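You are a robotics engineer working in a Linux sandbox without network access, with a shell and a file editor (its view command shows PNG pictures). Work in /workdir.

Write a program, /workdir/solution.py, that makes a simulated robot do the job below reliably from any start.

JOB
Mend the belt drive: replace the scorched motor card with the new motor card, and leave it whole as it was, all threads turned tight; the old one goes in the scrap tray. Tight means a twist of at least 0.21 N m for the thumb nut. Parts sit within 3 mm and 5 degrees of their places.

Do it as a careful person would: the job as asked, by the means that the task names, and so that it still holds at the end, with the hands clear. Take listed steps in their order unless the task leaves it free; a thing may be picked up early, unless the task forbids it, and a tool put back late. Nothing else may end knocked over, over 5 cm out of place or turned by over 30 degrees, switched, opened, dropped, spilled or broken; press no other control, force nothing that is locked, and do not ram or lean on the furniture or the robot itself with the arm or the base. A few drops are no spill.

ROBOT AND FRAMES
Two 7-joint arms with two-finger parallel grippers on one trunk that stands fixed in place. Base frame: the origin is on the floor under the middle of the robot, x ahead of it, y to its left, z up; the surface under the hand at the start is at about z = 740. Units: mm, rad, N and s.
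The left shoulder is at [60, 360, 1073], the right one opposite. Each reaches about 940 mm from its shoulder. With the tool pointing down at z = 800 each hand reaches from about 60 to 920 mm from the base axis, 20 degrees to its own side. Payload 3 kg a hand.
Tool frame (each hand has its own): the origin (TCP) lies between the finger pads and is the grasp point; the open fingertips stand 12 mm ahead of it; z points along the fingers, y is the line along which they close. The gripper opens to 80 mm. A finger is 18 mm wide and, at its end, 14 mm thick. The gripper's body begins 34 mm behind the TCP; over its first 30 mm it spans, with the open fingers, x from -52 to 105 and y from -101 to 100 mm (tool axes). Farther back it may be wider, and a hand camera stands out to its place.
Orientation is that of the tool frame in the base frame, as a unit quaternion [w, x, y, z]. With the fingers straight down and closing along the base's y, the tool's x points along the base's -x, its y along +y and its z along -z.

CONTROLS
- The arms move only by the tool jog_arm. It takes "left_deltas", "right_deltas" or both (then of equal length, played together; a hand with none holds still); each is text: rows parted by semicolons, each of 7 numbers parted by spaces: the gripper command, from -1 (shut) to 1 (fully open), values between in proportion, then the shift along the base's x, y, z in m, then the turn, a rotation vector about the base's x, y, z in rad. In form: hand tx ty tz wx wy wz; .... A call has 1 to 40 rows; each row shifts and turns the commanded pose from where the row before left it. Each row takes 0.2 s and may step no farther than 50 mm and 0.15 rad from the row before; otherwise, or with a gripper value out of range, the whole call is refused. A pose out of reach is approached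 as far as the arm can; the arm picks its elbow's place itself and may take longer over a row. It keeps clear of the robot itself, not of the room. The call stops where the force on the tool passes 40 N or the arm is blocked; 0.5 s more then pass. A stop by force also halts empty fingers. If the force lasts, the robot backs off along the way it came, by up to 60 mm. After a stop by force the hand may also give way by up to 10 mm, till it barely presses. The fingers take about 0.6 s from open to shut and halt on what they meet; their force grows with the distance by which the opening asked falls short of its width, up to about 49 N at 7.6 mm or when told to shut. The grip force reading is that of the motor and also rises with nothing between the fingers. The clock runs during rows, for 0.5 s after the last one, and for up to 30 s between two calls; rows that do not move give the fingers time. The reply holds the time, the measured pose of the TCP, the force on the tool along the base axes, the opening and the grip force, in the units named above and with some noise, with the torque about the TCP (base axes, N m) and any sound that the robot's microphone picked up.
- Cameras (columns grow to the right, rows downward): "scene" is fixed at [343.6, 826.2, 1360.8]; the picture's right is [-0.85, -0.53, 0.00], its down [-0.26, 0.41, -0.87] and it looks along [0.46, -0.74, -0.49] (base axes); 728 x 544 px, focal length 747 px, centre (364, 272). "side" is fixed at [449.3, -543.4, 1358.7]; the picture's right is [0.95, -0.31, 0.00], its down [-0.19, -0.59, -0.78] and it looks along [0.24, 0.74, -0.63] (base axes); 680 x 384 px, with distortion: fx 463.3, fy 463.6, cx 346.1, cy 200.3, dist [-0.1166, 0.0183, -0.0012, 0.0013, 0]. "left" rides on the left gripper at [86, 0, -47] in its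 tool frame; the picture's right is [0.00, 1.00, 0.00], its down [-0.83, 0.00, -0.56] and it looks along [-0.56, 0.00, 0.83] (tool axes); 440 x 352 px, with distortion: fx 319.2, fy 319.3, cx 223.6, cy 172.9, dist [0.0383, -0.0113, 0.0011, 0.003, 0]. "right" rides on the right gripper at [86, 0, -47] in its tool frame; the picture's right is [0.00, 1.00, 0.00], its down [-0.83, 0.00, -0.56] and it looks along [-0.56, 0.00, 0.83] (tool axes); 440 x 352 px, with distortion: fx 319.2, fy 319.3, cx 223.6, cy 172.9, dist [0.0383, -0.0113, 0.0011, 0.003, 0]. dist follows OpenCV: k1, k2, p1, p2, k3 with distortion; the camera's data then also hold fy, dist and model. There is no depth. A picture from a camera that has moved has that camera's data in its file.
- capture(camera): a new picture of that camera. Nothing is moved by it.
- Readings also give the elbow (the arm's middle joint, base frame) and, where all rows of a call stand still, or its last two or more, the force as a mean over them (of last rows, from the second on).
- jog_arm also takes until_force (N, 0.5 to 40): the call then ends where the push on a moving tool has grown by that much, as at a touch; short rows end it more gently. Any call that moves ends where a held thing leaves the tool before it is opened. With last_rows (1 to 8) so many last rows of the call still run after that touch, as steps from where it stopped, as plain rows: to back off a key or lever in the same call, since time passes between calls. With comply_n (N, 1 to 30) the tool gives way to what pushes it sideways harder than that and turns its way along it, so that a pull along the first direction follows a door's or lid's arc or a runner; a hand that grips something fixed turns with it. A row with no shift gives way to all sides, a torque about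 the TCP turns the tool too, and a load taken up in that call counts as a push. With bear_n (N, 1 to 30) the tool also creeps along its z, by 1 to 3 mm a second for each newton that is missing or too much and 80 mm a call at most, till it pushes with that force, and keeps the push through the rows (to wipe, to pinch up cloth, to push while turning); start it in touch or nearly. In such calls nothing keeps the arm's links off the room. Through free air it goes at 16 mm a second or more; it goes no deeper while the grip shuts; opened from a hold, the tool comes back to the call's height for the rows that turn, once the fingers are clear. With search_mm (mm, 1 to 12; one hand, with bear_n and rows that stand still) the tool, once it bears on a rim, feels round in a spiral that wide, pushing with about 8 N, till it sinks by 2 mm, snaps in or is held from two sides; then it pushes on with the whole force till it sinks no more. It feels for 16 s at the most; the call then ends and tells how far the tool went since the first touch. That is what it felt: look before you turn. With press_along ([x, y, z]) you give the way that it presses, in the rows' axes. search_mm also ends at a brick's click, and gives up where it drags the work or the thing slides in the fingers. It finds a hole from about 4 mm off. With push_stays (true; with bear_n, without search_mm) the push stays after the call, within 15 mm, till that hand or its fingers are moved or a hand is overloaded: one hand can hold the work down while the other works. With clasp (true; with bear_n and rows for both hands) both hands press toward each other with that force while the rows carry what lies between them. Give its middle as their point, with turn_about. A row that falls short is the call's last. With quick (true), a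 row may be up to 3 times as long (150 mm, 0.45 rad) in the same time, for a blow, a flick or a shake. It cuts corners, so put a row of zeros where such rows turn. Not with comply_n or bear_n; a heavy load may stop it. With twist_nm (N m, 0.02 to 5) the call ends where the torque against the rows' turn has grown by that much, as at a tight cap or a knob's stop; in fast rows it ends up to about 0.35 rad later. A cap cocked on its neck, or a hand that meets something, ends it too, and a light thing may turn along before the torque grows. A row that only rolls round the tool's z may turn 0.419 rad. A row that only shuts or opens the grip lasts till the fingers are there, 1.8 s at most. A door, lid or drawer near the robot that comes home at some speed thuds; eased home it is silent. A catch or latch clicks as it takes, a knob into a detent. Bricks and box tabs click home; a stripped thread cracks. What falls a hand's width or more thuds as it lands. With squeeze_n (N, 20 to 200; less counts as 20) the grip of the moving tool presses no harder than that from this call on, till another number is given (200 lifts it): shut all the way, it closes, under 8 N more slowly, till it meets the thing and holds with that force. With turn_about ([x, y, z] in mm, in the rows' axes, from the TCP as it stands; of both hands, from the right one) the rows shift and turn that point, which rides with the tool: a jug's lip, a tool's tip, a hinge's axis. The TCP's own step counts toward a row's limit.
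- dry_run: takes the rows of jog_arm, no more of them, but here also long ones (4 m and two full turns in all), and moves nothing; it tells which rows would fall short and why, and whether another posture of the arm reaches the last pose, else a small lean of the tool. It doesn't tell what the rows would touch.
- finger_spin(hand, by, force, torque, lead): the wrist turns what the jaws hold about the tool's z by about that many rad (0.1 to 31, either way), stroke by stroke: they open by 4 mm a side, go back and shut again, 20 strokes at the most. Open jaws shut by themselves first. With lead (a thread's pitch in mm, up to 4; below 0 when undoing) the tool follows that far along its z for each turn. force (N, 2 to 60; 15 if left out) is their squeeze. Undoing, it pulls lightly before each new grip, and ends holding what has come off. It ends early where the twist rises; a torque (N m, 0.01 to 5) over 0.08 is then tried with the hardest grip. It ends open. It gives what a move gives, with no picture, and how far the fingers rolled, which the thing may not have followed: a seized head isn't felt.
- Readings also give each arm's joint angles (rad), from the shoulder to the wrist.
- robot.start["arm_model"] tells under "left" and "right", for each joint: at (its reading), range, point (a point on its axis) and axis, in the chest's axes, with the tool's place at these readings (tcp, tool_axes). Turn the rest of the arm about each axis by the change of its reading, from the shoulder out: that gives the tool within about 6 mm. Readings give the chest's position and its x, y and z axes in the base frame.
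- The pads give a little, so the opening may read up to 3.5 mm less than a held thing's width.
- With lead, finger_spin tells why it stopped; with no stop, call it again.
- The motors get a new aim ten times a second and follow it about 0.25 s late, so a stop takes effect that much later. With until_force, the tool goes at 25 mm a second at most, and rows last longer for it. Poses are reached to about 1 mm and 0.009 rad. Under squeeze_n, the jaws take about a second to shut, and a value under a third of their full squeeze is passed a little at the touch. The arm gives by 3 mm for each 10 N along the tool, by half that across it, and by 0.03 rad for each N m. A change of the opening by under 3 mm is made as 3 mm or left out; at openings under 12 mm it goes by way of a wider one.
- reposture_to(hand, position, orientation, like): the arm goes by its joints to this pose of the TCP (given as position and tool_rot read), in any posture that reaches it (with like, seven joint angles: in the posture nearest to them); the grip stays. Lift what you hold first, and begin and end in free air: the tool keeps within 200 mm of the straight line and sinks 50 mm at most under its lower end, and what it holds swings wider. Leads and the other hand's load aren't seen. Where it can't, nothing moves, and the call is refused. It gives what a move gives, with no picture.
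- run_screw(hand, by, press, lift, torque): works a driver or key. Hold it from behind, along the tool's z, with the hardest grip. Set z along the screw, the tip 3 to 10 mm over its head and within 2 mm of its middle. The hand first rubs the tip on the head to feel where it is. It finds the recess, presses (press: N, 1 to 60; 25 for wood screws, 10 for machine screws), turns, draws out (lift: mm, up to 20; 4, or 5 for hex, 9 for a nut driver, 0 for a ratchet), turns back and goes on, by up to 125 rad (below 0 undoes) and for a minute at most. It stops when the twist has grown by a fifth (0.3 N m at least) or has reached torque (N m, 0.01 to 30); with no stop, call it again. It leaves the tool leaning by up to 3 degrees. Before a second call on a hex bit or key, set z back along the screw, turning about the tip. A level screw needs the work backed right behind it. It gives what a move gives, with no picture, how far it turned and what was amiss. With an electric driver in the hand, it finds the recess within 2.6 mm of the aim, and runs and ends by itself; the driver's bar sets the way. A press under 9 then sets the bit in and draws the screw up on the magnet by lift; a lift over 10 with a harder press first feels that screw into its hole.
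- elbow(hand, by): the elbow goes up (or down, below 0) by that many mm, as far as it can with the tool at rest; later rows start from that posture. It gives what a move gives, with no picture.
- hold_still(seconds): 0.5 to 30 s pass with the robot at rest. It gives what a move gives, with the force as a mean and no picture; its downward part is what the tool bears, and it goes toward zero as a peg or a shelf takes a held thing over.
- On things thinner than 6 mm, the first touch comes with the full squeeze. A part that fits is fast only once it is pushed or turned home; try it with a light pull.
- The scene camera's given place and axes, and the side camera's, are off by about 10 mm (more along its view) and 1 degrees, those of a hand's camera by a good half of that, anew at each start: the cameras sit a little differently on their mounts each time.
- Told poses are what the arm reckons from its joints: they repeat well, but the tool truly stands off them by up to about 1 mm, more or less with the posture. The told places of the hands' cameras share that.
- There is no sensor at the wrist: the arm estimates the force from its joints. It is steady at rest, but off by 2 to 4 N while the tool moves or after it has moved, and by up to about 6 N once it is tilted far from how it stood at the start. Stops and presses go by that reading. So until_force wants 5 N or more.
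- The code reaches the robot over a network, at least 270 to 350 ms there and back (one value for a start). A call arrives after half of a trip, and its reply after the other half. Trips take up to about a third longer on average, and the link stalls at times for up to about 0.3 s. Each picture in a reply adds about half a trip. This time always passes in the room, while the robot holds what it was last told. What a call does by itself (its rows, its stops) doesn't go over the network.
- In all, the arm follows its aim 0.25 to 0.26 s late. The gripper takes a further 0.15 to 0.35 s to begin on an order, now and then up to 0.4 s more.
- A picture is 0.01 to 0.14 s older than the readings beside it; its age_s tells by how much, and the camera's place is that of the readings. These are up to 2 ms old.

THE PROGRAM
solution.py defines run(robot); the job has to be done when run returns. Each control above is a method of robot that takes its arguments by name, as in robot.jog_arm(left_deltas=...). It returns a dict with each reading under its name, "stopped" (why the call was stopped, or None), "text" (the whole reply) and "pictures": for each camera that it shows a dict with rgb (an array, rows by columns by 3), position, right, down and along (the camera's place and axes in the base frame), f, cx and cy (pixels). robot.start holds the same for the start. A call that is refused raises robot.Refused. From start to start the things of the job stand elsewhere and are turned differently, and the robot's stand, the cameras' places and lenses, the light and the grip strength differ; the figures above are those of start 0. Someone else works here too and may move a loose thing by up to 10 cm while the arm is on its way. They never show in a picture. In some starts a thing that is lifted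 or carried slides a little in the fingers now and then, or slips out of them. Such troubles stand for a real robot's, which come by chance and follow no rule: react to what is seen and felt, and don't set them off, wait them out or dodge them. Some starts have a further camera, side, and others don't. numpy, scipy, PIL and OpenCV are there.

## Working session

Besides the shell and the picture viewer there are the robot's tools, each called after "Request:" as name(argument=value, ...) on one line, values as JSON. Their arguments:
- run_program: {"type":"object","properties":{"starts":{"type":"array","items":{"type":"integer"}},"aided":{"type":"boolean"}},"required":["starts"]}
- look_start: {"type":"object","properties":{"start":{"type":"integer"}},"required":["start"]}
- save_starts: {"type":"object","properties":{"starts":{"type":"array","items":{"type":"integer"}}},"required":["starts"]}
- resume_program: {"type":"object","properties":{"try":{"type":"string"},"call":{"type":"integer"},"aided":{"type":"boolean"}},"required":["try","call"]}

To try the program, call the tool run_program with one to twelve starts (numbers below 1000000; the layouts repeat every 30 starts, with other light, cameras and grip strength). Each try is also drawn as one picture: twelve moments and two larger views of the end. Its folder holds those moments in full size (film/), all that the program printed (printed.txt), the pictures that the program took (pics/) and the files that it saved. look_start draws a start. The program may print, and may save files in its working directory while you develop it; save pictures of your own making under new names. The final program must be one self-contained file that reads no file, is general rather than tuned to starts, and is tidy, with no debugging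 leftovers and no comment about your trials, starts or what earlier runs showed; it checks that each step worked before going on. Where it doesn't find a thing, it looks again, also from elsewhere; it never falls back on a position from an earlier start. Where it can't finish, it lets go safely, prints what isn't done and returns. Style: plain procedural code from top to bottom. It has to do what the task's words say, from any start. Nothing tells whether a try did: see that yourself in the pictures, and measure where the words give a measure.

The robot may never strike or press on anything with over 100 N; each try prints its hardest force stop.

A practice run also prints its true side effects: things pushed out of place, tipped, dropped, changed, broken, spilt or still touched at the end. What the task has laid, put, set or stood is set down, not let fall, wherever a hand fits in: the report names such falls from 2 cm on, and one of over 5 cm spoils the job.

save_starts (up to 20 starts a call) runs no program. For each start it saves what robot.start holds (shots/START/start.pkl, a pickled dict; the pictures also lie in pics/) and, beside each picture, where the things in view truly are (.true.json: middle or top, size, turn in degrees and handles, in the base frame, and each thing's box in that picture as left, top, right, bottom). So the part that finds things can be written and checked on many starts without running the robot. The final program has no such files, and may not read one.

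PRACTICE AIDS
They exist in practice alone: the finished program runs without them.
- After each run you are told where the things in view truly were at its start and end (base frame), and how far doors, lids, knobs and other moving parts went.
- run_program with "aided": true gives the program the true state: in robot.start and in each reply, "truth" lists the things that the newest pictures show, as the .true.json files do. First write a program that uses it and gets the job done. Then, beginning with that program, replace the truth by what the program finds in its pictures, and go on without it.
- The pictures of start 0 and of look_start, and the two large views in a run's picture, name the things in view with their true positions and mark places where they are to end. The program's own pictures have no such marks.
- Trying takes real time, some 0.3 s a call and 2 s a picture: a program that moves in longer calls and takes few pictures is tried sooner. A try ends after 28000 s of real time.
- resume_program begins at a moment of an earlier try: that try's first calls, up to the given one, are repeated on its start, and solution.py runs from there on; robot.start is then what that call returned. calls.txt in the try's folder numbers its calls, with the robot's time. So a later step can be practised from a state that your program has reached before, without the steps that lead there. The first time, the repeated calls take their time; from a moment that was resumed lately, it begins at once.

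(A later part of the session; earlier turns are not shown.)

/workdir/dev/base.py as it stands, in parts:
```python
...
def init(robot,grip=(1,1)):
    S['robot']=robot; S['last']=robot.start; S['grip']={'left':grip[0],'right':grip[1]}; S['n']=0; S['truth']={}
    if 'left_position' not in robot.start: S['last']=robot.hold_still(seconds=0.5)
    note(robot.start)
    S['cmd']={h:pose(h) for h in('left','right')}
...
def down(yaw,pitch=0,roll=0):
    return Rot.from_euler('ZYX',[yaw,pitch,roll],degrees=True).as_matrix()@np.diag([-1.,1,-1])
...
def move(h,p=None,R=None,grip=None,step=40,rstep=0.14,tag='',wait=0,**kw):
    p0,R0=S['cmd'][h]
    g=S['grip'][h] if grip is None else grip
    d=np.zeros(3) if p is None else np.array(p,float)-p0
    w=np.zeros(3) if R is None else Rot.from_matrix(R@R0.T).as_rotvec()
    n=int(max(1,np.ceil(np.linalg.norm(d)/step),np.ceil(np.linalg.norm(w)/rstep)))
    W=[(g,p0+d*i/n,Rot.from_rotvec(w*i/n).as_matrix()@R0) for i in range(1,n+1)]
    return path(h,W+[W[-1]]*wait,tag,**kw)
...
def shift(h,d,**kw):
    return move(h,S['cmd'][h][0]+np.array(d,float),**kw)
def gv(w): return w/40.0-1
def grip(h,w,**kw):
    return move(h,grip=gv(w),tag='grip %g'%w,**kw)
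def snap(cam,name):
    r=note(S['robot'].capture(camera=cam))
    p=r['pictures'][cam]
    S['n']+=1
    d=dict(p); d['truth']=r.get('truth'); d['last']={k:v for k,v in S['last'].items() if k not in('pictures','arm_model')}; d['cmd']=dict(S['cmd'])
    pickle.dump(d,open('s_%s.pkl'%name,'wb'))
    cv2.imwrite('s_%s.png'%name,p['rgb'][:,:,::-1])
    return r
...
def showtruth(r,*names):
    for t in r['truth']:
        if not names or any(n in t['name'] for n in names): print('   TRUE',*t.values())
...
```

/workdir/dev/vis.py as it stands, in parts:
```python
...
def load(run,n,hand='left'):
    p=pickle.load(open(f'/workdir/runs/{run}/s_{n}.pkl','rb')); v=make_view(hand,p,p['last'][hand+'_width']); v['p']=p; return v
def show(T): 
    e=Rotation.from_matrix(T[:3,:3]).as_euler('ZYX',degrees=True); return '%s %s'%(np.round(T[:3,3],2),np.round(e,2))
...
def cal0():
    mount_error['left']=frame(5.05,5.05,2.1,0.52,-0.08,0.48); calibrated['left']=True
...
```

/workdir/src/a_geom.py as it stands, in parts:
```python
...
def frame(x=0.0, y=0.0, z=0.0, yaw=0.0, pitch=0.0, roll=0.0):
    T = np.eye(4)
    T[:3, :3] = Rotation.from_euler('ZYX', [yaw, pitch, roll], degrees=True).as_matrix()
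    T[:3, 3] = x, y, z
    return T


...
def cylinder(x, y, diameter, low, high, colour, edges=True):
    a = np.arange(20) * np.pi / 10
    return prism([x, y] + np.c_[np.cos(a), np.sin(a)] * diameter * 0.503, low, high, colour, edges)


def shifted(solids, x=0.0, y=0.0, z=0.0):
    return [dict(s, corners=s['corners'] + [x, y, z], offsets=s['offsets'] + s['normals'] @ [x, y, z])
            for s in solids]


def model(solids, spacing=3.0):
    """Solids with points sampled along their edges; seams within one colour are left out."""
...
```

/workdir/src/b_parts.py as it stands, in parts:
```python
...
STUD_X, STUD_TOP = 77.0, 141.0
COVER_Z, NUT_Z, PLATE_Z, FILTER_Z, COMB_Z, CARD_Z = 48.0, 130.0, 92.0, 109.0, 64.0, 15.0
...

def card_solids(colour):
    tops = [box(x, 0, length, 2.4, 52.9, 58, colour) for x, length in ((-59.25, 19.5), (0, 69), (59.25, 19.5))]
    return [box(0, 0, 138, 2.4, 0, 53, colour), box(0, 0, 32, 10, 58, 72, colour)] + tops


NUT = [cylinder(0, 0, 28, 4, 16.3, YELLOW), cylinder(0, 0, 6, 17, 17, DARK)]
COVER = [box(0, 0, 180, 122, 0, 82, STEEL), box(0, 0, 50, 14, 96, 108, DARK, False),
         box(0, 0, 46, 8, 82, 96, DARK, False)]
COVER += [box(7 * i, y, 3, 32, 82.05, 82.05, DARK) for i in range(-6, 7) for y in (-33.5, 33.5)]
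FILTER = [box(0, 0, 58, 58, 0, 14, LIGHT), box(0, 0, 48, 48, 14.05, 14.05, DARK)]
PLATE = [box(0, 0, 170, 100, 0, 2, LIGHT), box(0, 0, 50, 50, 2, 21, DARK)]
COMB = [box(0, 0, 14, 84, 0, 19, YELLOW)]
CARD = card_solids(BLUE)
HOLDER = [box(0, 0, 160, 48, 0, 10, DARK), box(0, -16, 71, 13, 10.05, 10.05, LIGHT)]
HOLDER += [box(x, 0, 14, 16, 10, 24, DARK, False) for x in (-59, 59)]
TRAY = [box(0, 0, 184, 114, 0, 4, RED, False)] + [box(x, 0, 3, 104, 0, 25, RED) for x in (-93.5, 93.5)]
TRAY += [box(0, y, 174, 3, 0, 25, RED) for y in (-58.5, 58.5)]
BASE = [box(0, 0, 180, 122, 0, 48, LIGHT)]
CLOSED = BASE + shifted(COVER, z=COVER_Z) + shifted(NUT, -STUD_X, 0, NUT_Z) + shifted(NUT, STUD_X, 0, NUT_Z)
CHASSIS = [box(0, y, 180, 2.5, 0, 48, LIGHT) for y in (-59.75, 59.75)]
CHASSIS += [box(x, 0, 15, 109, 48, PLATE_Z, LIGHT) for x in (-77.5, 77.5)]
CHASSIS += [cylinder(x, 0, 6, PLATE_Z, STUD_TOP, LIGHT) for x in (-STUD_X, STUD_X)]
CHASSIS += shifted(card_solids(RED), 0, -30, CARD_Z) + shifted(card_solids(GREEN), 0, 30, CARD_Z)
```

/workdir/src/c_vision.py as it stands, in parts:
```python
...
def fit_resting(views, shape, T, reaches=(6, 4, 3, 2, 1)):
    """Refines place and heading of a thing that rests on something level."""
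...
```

View /workdir/v/a.png

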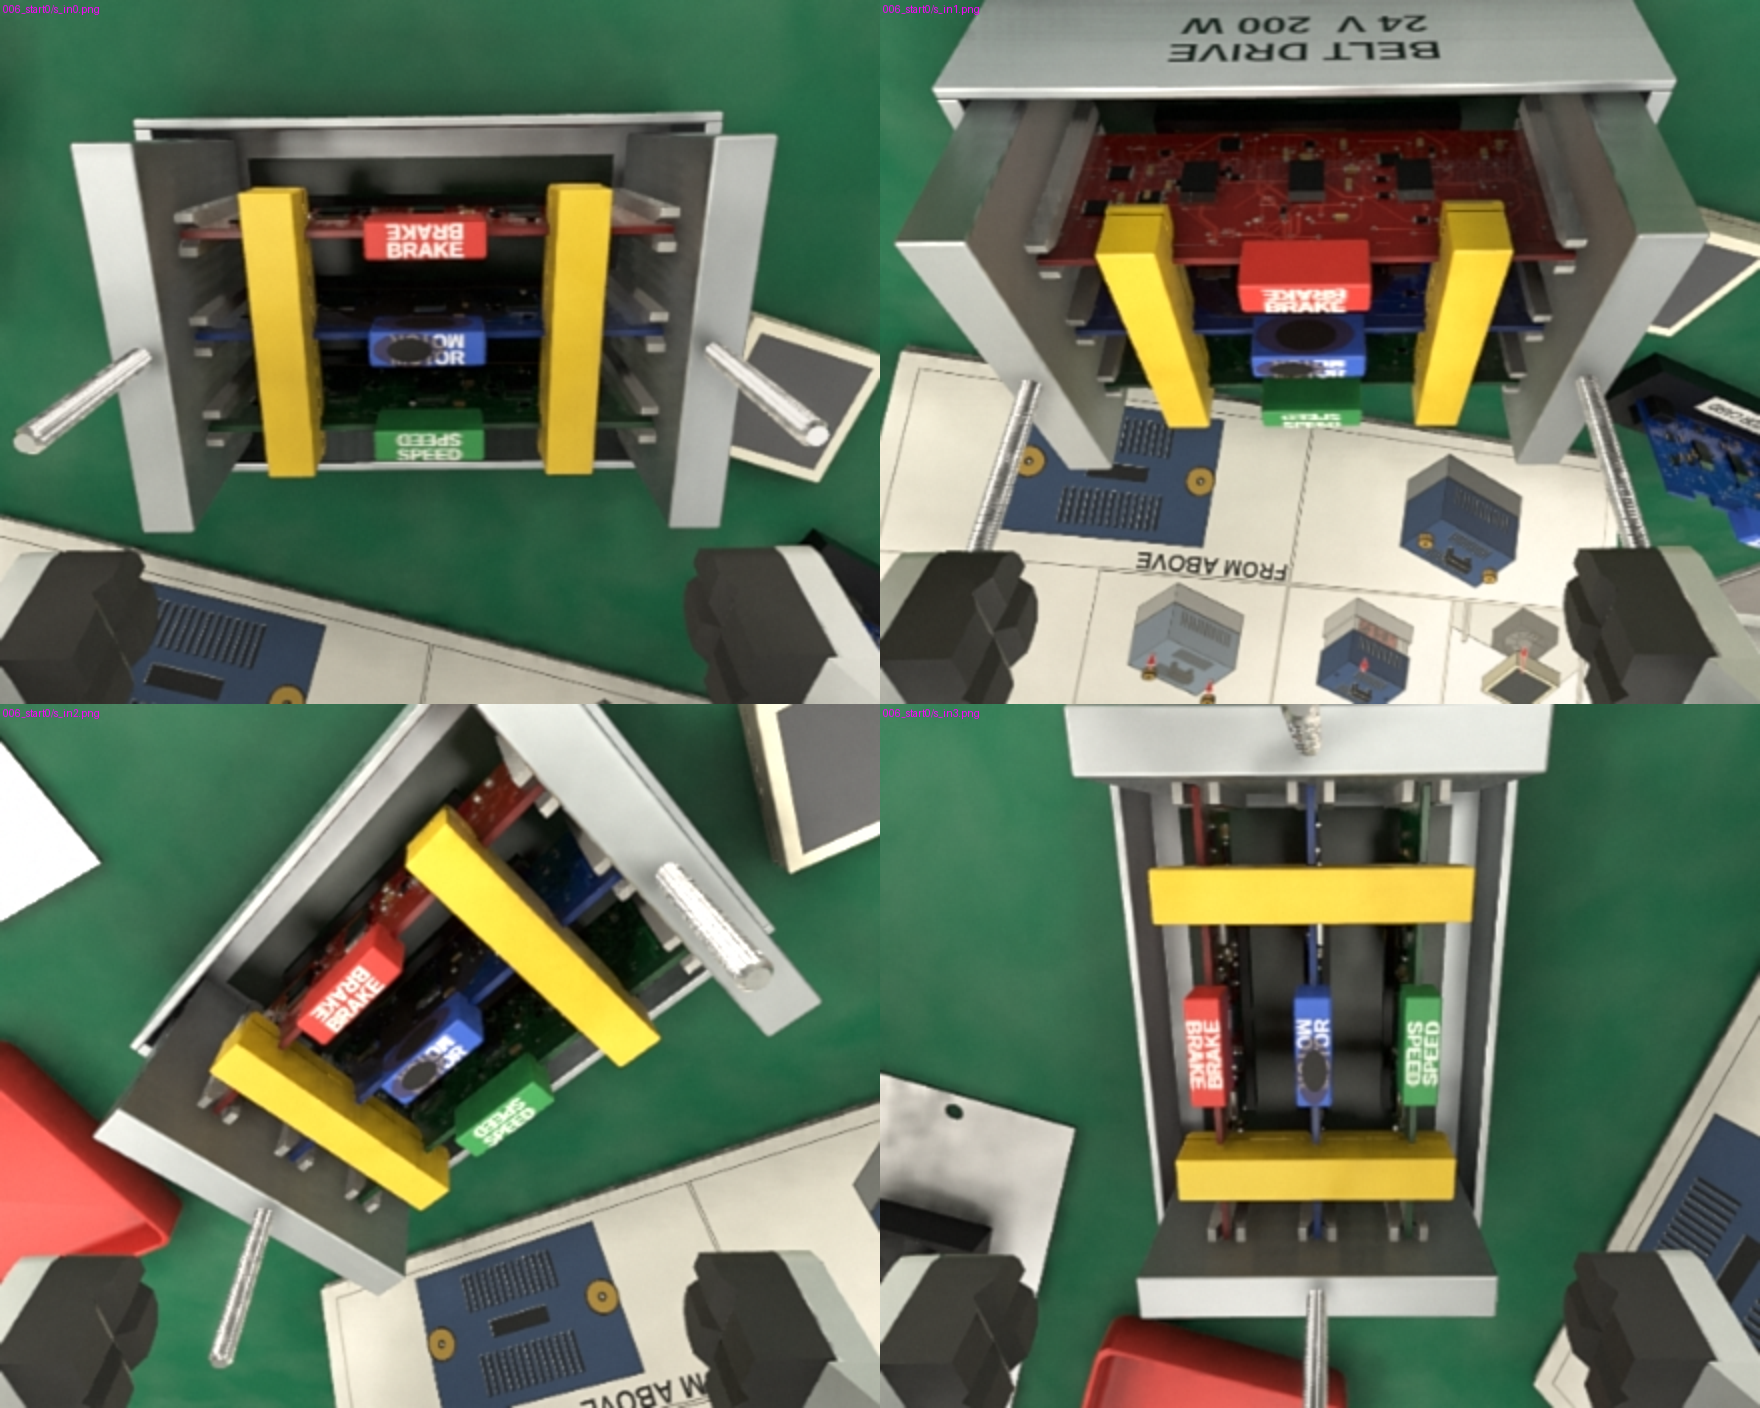

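View /workdir/v/b.png

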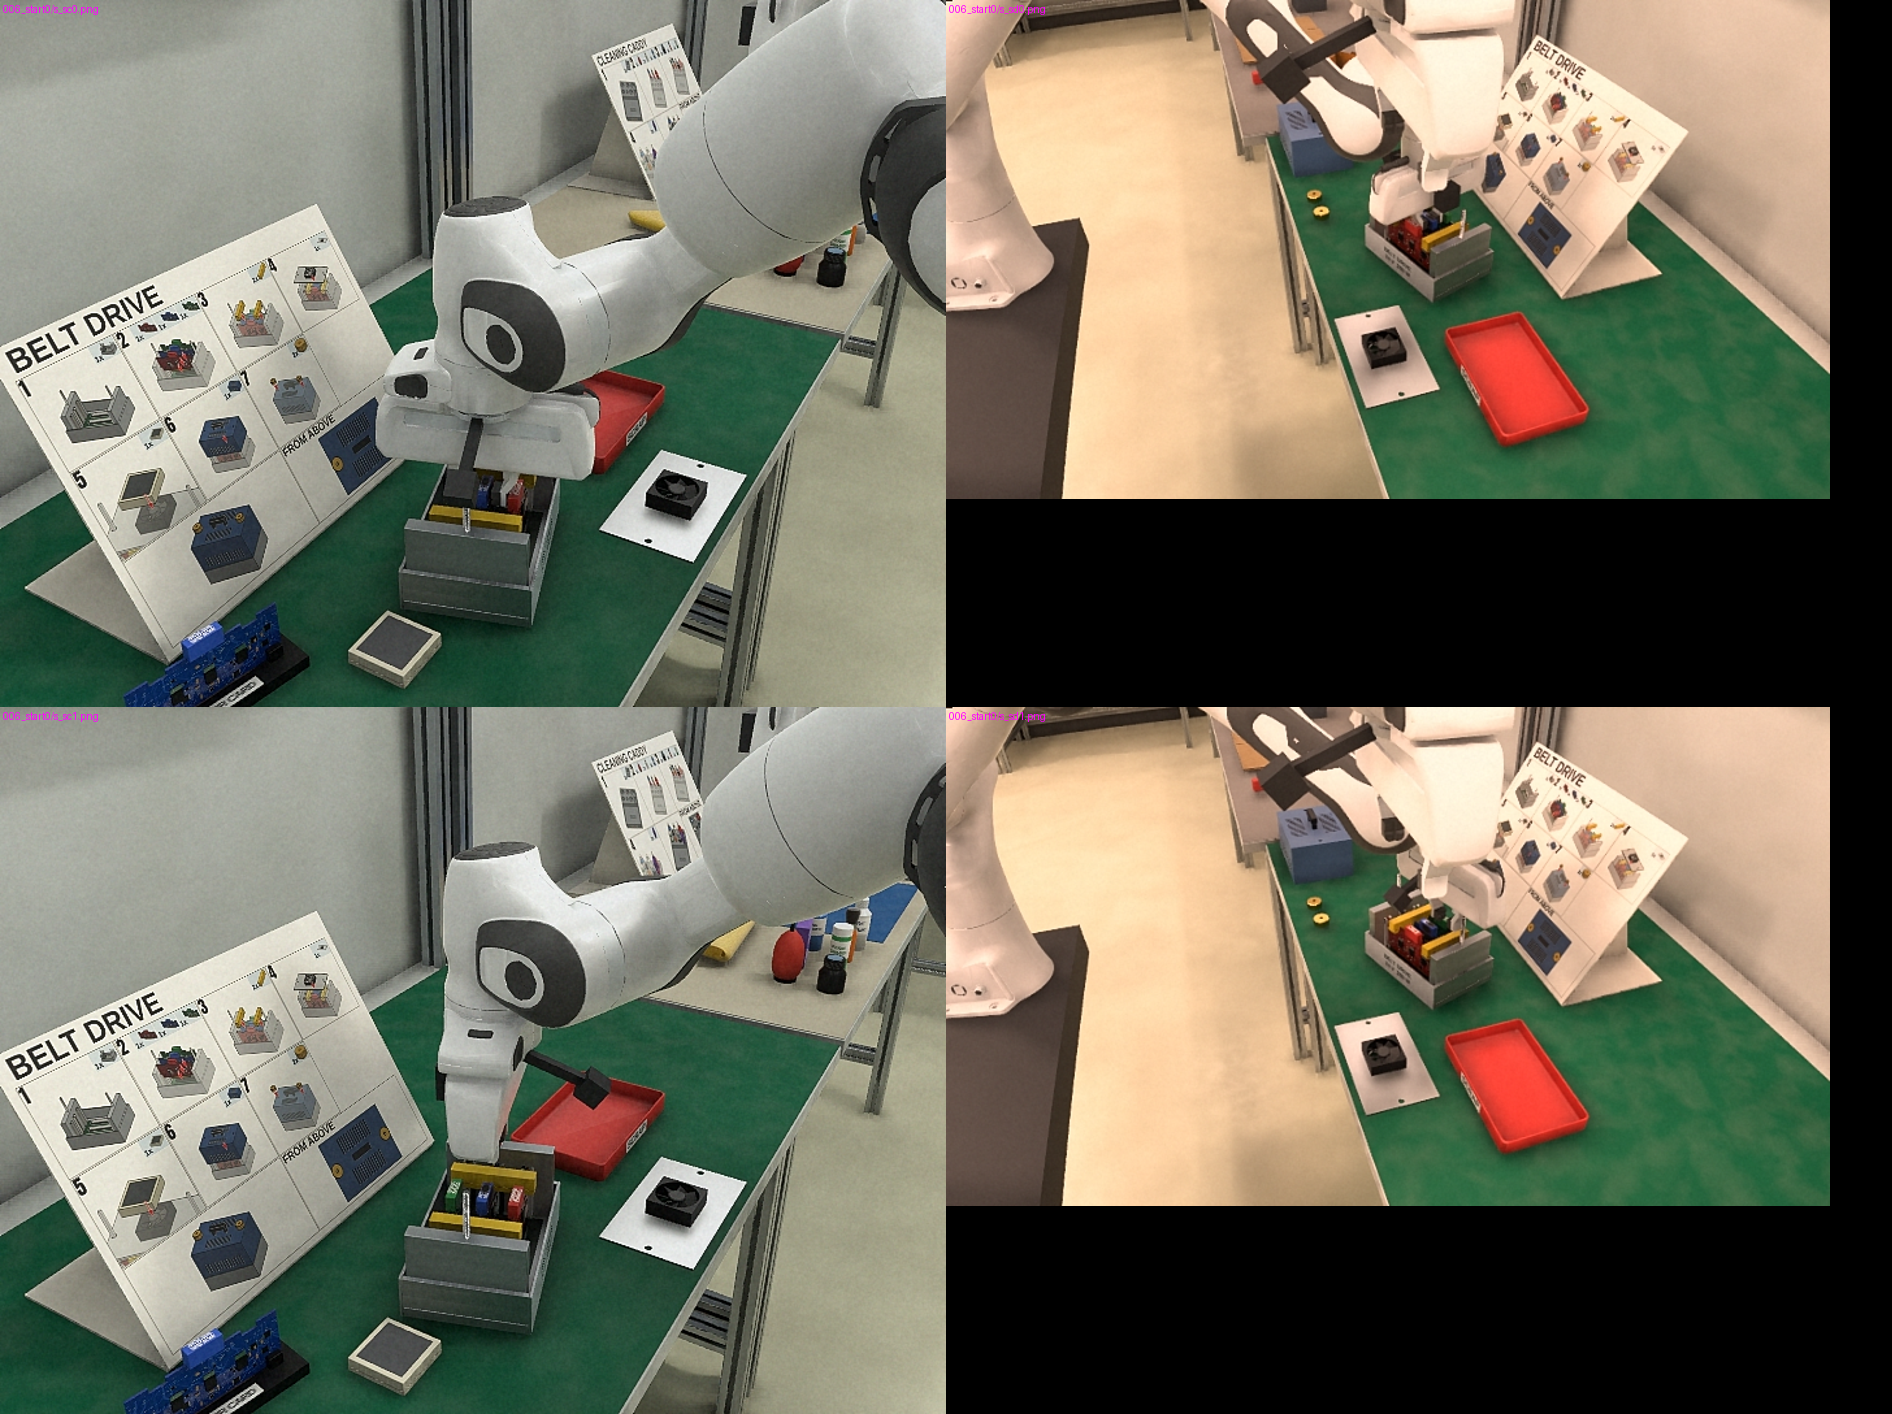

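```bash
cd /workdir; python - <<'E'
import re
s=open('src/b_parts.py').read()
a=s.index('def card_solids'); 
s=s[:a]+'''def card_solids(colour):
    tops = [box(x, 0, length, 2.2, 53.4, 58.6, colour) for x, length in ((-59, 19), (0, 69), (59, 19))]
    return [box(0, 0, 137, 2.2, 0, 53.5, colour), box(0, 0, 32, 10, 57.4, 72.4, colour)] + tops


NUT = [cylinder(0, 0, 28, 4, 16.3, YELLOW), cylinder(0, 0, 6, 17, 17, DARK)]
COVER = [box(0, 0, 180, 122, 0, 82, STEEL), box(0, 0, 50, 14, 96, 108, DARK, False),
         box(0, 0, 46, 8, 82, 96, DARK, False)]
COVER += [box(7 * i, y, 3, 32, 82.05, 82.05, DARK) for i in range(-6, 7) for y in (-33.5, 33.5)]
FILTER = [box(0, 0, 58, 58, 0, 14, LIGHT), box(0, 0, 48, 48, 14.05, 14.05, DARK)]
PLATE = [box(0, 0, 170, 100, 0, 2.3, LIGHT), box(0, 0, 50, 50, 2.3, 20.6, DARK)]
COMB = [box(0, 0, 14, 84, 0, 19.3, YELLOW)]
CARD = card_solids(BLUE)
HOLDER = [box(0, 0, 160, 48, 0, 11, DARK), box(0, -16, 71, 12.4, 11.05, 11.05, LIGHT)]
HOLDER += [box(x, 0, 14, 16, 11, 24, DARK, False) for x in (-59, 59)]
TRAY = [box(0, 0, 184, 114, 0, 4, RED, False)] + [box(x, 0, 3, 104, 0, 25, RED) for x in (-93.5, 93.5)]
TRAY += [box(0, y, 174, 3, 0, 25, RED) for y in (-58.5, 58.5)]
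BASE = [box(0, 0, 180, 122, 0, 48, LIGHT)]
CLOSED = BASE + shifted(COVER, z=COVER_Z) + shifted(NUT, -STUD_X, 0, NUT_Z) + shifted(NUT, STUD_X, 0, NUT_Z)
CHASSIS = [box(0, y, 180, 2.7, 0, 46, LIGHT) for y in (-59.65, 59.65)]
CHASSIS += [box(x, 0, 14.6, 109.4, 46, PLATE_Z, LIGHT) for x in (-77.4, 77.4)]
CHASSIS += [cylinder(x, 0, 5.8, PLATE_Z, STUD_TOP, LIGHT) for x in (-STUD_X, STUD_X)]
CHASSIS += shifted(card_solids(RED), 0, -30, CARD_Z) + shifted(card_solids(GREEN), 0, 30, CARD_Z)

'''
open('src/b_parts.py','w').write(s)
E
cd dev; cat > t3.py <<'E'
exec(open('vis.py').read()); cal0()
M=model(CHASSIS+shifted(CARD,0,0,CARD_Z)+shifted(COMB,42,0,COMB_Z)+shifted(COMB,-42,0,COMB_Z))
vs=[load('006_start0','in%d'%i) for i in range(4)]
for v in vs:
    T,q=fit_resting([v],M,frame(739,178,740,-71),(3,2,1)); print(show(T),q)
T,q=fit_resting(vs,M,frame(739,178,740,-71),(3,2,1)); print(show(T),q)
E
python t3.py; tail -5 ../runs/006_start0/calls.txt | cut -c1-200
```

```text
[739.32 177.75 740.  ] [-71.27   0.     0.  ] 0.7714078374455733
[739.37 177.69 740.  ] [-71.34   0.     0.  ] 0.7490421455938697
[739.33 178.12 740.  ] [-71.31   0.     0.  ] 0.788034188034188
[739.48 178.14 740.  ] [-71.22   0.     0.  ] 0.75
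[739.4  177.89 740.  ] [-71.28   0.     0.  ] 0.742714404662781
135 309.1 s jog_arm
136 309.4 s capture
137 309.9 s capture
138 310.5 s capture
139 312.2 s jog_arm
```

Request:
save_starts(starts=[59,1029])

```text
shots/59: start.pkl, pics/000_scene.true.json, pics/000_right.true.json, pics/000_left.true.json, pics/000_side.true.json
shots/1029: start.pkl, pics/000_scene.true.json, pics/000_right.true.json, pics/000_left.true.json, pics/000_side.true.json
```

```bash
cd /workdir; python - <<'E'
import json,glob
for s in (29,59,9,1029):
    T={}
    for f in glob.glob(f'shots/{s}/pics/*.true.json'):
        for t in json.load(open(f))['things']:
            T[(t['name'],tuple(t.get('centre',t.get('top'))))]=t.get('yaw')
    print(s,sorted(T.items()))
E
cat > dev/e2.py <<'E'
def run(robot):
    init(robot,grip=(gv(22),1))
    h='left'; yaw=-71.3; D=frame([739.4,177.9],yaw)
    # camera clearance against the stud
    move(h,D(0,0,950),down(yaw),grip=gv(16))
    for x0 in (4,9):
        move(h,D(x0,0,870),step=20)
        move(h,D(x0,0,819),until_force=5,tag='cam probe %g'%x0)
        move(h,D(x0,0,870),step=20)
    move(h,D(0,0,950))
    R=down(yaw-90,20)
    def combpose(cx,z,dx=0,dy=0): return D(cx+dx,-15+dy,z)
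    move(h,combpose(42,930),R,grip=gv(22))
    move(h,combpose(42,880),step=20); snap(h,'c_above')
    move(h,combpose(42,819),until_force=6,tag='comb down'); snap(h,'c_at'); snap('scene','c_sc'); snap('side','c_sd')
    grip(h,0,squeeze_n=40); snap(h,'c_grip')
    for k in range(5): shift(h,[0,0,2],wait=2,tag='pull')
    shift(h,[0,0,20],step=10,wait=2); showtruth(snap(h,'c_up'),'comb','chassis')
    for dx,dy in((0,0),(1,0),(0,1),(-2,0),(0,-2),(0,3)):
        move(h,combpose(42,835,dx,dy))
        move(h,combpose(42,815,dx,dy),until_force=8,tag='refit %g %g'%(dx,dy))
        showtruth(snap(h,'c_refit%d_%d'%(dx,dy)),'comb')
        shift(h,[0,0,20],step=5)
    move(h,combpose(42,930),step=20); snap(h,'c_high')
    move(h,[700,430,930],down(-180,20))
    move(h,[680,430,790])
    move(h,[680,430,740],until_force=8,tag='park')
    grip(h,22); showtruth(snap(h,'c_down'),'comb')
    move(h,[680,430,930])
    move(h,combpose(-42,930),R,grip=gv(22))
    move(h,combpose(-42,880),step=20)
    move(h,combpose(-42,819),until_force=6,tag='comb2 down'); snap(h,'c2_at')
    grip(h,0,squeeze_n=40)
    shift(h,[0,0,30],step=5,wait=2); snap(h,'c2_up')
    move(h,combpose(-42,930),step=20)
    move(h,[680,360,930],down(-180,20))
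    move(h,[660,290,930],down(-180,20))
    move(h,[630,280,790])
    move(h,[630,280,740],until_force=8,tag='park')
    grip(h,22); showtruth(snap(h,'c2_down'),'comb')
    move(h,[630,280,930])
    move(h,D(0,0,930),down(yaw,10),grip=gv(16)); snap(h,'k_above')
    move(h,D(0,0,870),step=20)
    move(h,D(0,0,822),until_force=6,tag='card down'); snap(h,'k_at')
    grip(h,0,squeeze_n=200); snap(h,'k_grip')
    for k in range(8): shift(h,[0,0,2],wait=2,tag='pull')
    showtruth(snap(h,'k_up'),'card','chassis')
    shift(h,[0,0,64],step=10,wait=2); showtruth(snap(h,'k_out'),'scorched','chassis'); snap('side','k_sd'); snap('scene','k_sc')
E
cat dev/base.py dev/e2.py > solution.py
```

```text
29 [(('drive chassis', (750.0, 130.0, 810.0)), -147.0), (('drive cover', (750.0, 130.0, 842.0)), -147.0), (('motor card', (954.0, 237.0, 781.0)), -116.0), (('scrap', (803.0, -217.0, 744.0)), -129.0), (('scrap tray', (803.0, -217.0, 752.0)), -129.0), (('thumb nut', (685.0, 88.0, 878.0)), -147.0), (('thumb nut', (815.0, 171.0, 878.0)), -147.0)]
59 [(('drive chassis', (750.0, 130.0, 810.0)), -147.0), (('drive cover', (750.0, 130.0, 842.0)), -147.0), (('motor card', (954.0, 237.0, 781.0)), -116.0), (('scrap', (803.0, -217.0, 744.0)), -129.0), (('scrap tray', (803.0, -217.0, 752.0)), -129.0), (('thumb nut', (685.0, 88.0, 878.0)), -147.0), (('thumb nut', (815.0, 171.0, 878.0)), -147.0)]
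9 [(('drive chassis', (702.0, 152.0, 810.0)), -103.0), (('drive cover', (702.0, 152.0, 842.0)), -103.0), (('motor card', (823.0, 434.0, 781.0)), -59.0), (('scrap', (775.0, -97.0, 744.0)), -112.0), (('scrap tray', (775.0, -97.0, 752.0)), -112.0), (('thumb nut', (685.0, 77.0, 878.0)), -103.0), (('thumb nut', (720.0, 227.0, 878.0)), -103.0)]
1029 [(('drive chassis', (702.0, 152.0, 810.0)), -103.0), (('drive cover', (702.0, 152.0, 842.0)), -103.0), (('motor card', (823.0, 434.0, 781.0)), -59.0), (('scrap', (775.0, -97.0, 744.0)), -112.0), (('scrap tray', (775.0, -97.0, 752.0)), -112.0), (('thumb nut', (685.0, 77.0, 878.0)), -103.0), (('thumb nut', (720.0, 227.0, 878.0)), -103.0)]
```

Request:
resume_program(try="006_start0", call=139, aided=true)

```text
start 0: the program ran to its end; ended at 448 s after 91 calls; force stops 1, the hardest at 40 N; side effects: dr burnt card is still touched; picture: runs/008_start0/film.png
truly, at the start (base frame, mm): drive chassis middle [739.0, 178.0, 810.0], turned -71.0 degrees; drive cover middle [739.0, 178.0, 842.0], turned -71.0 degrees; motor card middle [836.0, 451.0, 781.0], turned -102.0 degrees; thumb nut middle [714.0, 251.0, 878.0], turned -71.0 degrees; thumb nut middle [764.0, 106.0, 878.0], turned -71.0 degrees; scrap top [757.0, -99.0, 744.0], turned -90.0 degrees; scrap tray middle [757.0, -99.0, 752.0], turned -90.0 degrees
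truly, at the end (base frame, mm): drive chassis middle [739.0, 178.0, 810.0], turned -71.0 degrees; card comb middle [646.0, 281.0, 749.0], turned -90.0 degrees; card comb middle [695.0, 427.0, 749.0], turned -97.0 degrees; fan plate middle [610.0, -1.0, 750.0], turned -90.0 degrees; air filter middle [740.0, 329.0, 747.0], turned -90.0 degrees; drive cover middle [641.0, 599.0, 794.0], turned -90.0 degrees; speed card middle [768.0, 188.0, 791.0], turned -71.0 degrees; motor card middle [836.0, 451.0, 781.0], turned -102.0 degrees; brake card middle [711.0, 168.0, 791.0], turned -71.0 degrees; thumb nut middle [600.0, 350.0, 748.0], turned 50.0 degrees; thumb nut middle [600.0, 410.0, 748.0], turned 72.0 degrees; scorched motor card middle [740.0, 178.0, 871.0], turned -71.0 degrees; scrap top [757.0, -99.0, 744.0], turned -90.0 degrees; leaflet middle [997.0, 231.0, 873.0], turned -90.0 degrees; scrap tray middle [757.0, -99.0, 752.0], turned -90.0 degrees; card holder middle [836.0, 451.0, 752.0], turned -102.0 degrees
207 [739.5, 178.0, 821.8] e [ 0.1  0.1 -2.2] [-0.2  0.  -0. ] F [-0.6, 0.2, -8.3] T [-0.12, -0.1, 0.16] w 9.5 ff 49.1 j7 -0.74 ['stops so far: 1, the hardest at 40 N']
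pull t=433.7/208 [739.3, 178.2, 823.0] e [-0.1  0.3 -3. ] [-0.2  0.  -0. ] F [-0.4, -0.5, -11.6] T [-0.12, -0.01, 0.13] w 9.5 ff 49.1 j7 -0.74 ['stops so far: 1, the hardest at 40 N']
pull t=435.2/210 [739.1, 178.4, 824.5] e [-0.3  0.5 -3.5] [-0.2  0.  -0. ] F [-1.7, -0.5, -11.9] T [-0.15, -0.07, 0.08] w 9.5 ff 49.0 j7 -0.74 ['stops so far: 1, the hardest at 40 N']
pull t=436.8/212 [739.5, 178.3, 829.7] e [ 0.1  0.4 -0.3] [-0.2  0.   0. ] F [0.1, 0.7, -2.6] T [-0.22, 0.16, 0.12] w 9.5 ff 49.4 j7 -0.74 ['heard: pop', 'stops so far: 1, the hardest at 40 N']
pull t=438.3/213 [739.5, 178.3, 831.6] e [ 0.1  0.4 -0.4] [-0.2  0.  -0. ] F [0.3, 0.1, -3.2] T [-0.06, 0.22, 0.0] w 9.5 ff 49.4 j7 -0.74 ['stops so far: 1, the hardest at 40 N']
pull t=439.7/215 [739.4, 178.1, 833.4] e [ 0.   0.2 -0.6] [-0.2  0.  -0. ] F [0.2, 0.6, -3.9] T [-0.11, 0.28, -0.09] w 9.5 ff 48.2 j7 -0.74 ['stops so far: 1, the hardest at 40 N']
pull t=441.2/217 [739.4, 178.1, 835.2] e [ 0.   0.2 -0.8] [-0.2  0.  -0. ] F [0.3, 0.2, -4.6] T [-0.03, 0.22, -0.04] w 9.5 ff 49.4 j7 -0.74 ['stops so far: 1, the hardest at 40 N']
pull t=442.7/219 [739.7, 177.3, 837.3] e [ 0.3 -0.6 -0.7] [-0.2  0.  -0. ] F [0.0, -0.3, -3.4] T [-0.05, 0.29, -0.08] w 9.5 ff 48.9 j7 -0.74 ['stops so far: 1, the hardest at 40 N']
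   TRUE drive chassis [739.0, 178.0, 810.0] [180.0, 122.0, 141.0] -71.0 0 [740.0, 881.0]
   TRUE card comb [646.0, 281.0, 749.0] [14.0, 84.0, 19.0] -90.0 0 [740.0, 759.0]
   TRUE card comb [695.0, 427.0, 749.0] [14.0, 84.0, 19.0] -97.0 0 [740.0, 759.0]
   TRUE speed card [768.0, 188.0, 791.0] [138.0, 10.0, 72.0] -71.0 0 [755.0, 827.0]
   TRUE motor card [836.0, 451.0, 781.0] [138.0, 10.0, 72.0] -102.0 0 [745.0, 817.0]
   TRUE brake card [711.0, 168.0, 791.0] [138.0, 10.0, 72.0] -71.0 0 [755.0, 827.0]
   TRUE scorched motor card [740.0, 177.0, 807.0] [138.0, 10.0, 72.0] -71.0 0 [770.0, 843.0]
   TRUE card holder [836.0, 451.0, 752.0] [160.0, 48.0, 24.0] -102.0 0 [740.0, 764.0]
 t=445.9/223 [739.9, 177.7, 901.6] e [ 0.5 -0.2 -0.4] [-0.2 -0.1 -0.1] F [-0.9, -0.3, -2.6] T [-0.01, -0.03, -0.01] w 9.5 ff 48.9 j7 -0.77 ['stops so far: 1, the hardest at 40 N']
   TRUE drive chassis [739.0, 178.0, 810.0] [180.0, 122.0, 141.0] -71.0 0 [740.0, 881.0]
   TRUE scorched motor card [740.0, 178.0, 871.0] [138.0, 10.0, 72.0] -71.0 0 [834.0, 907.0]
```

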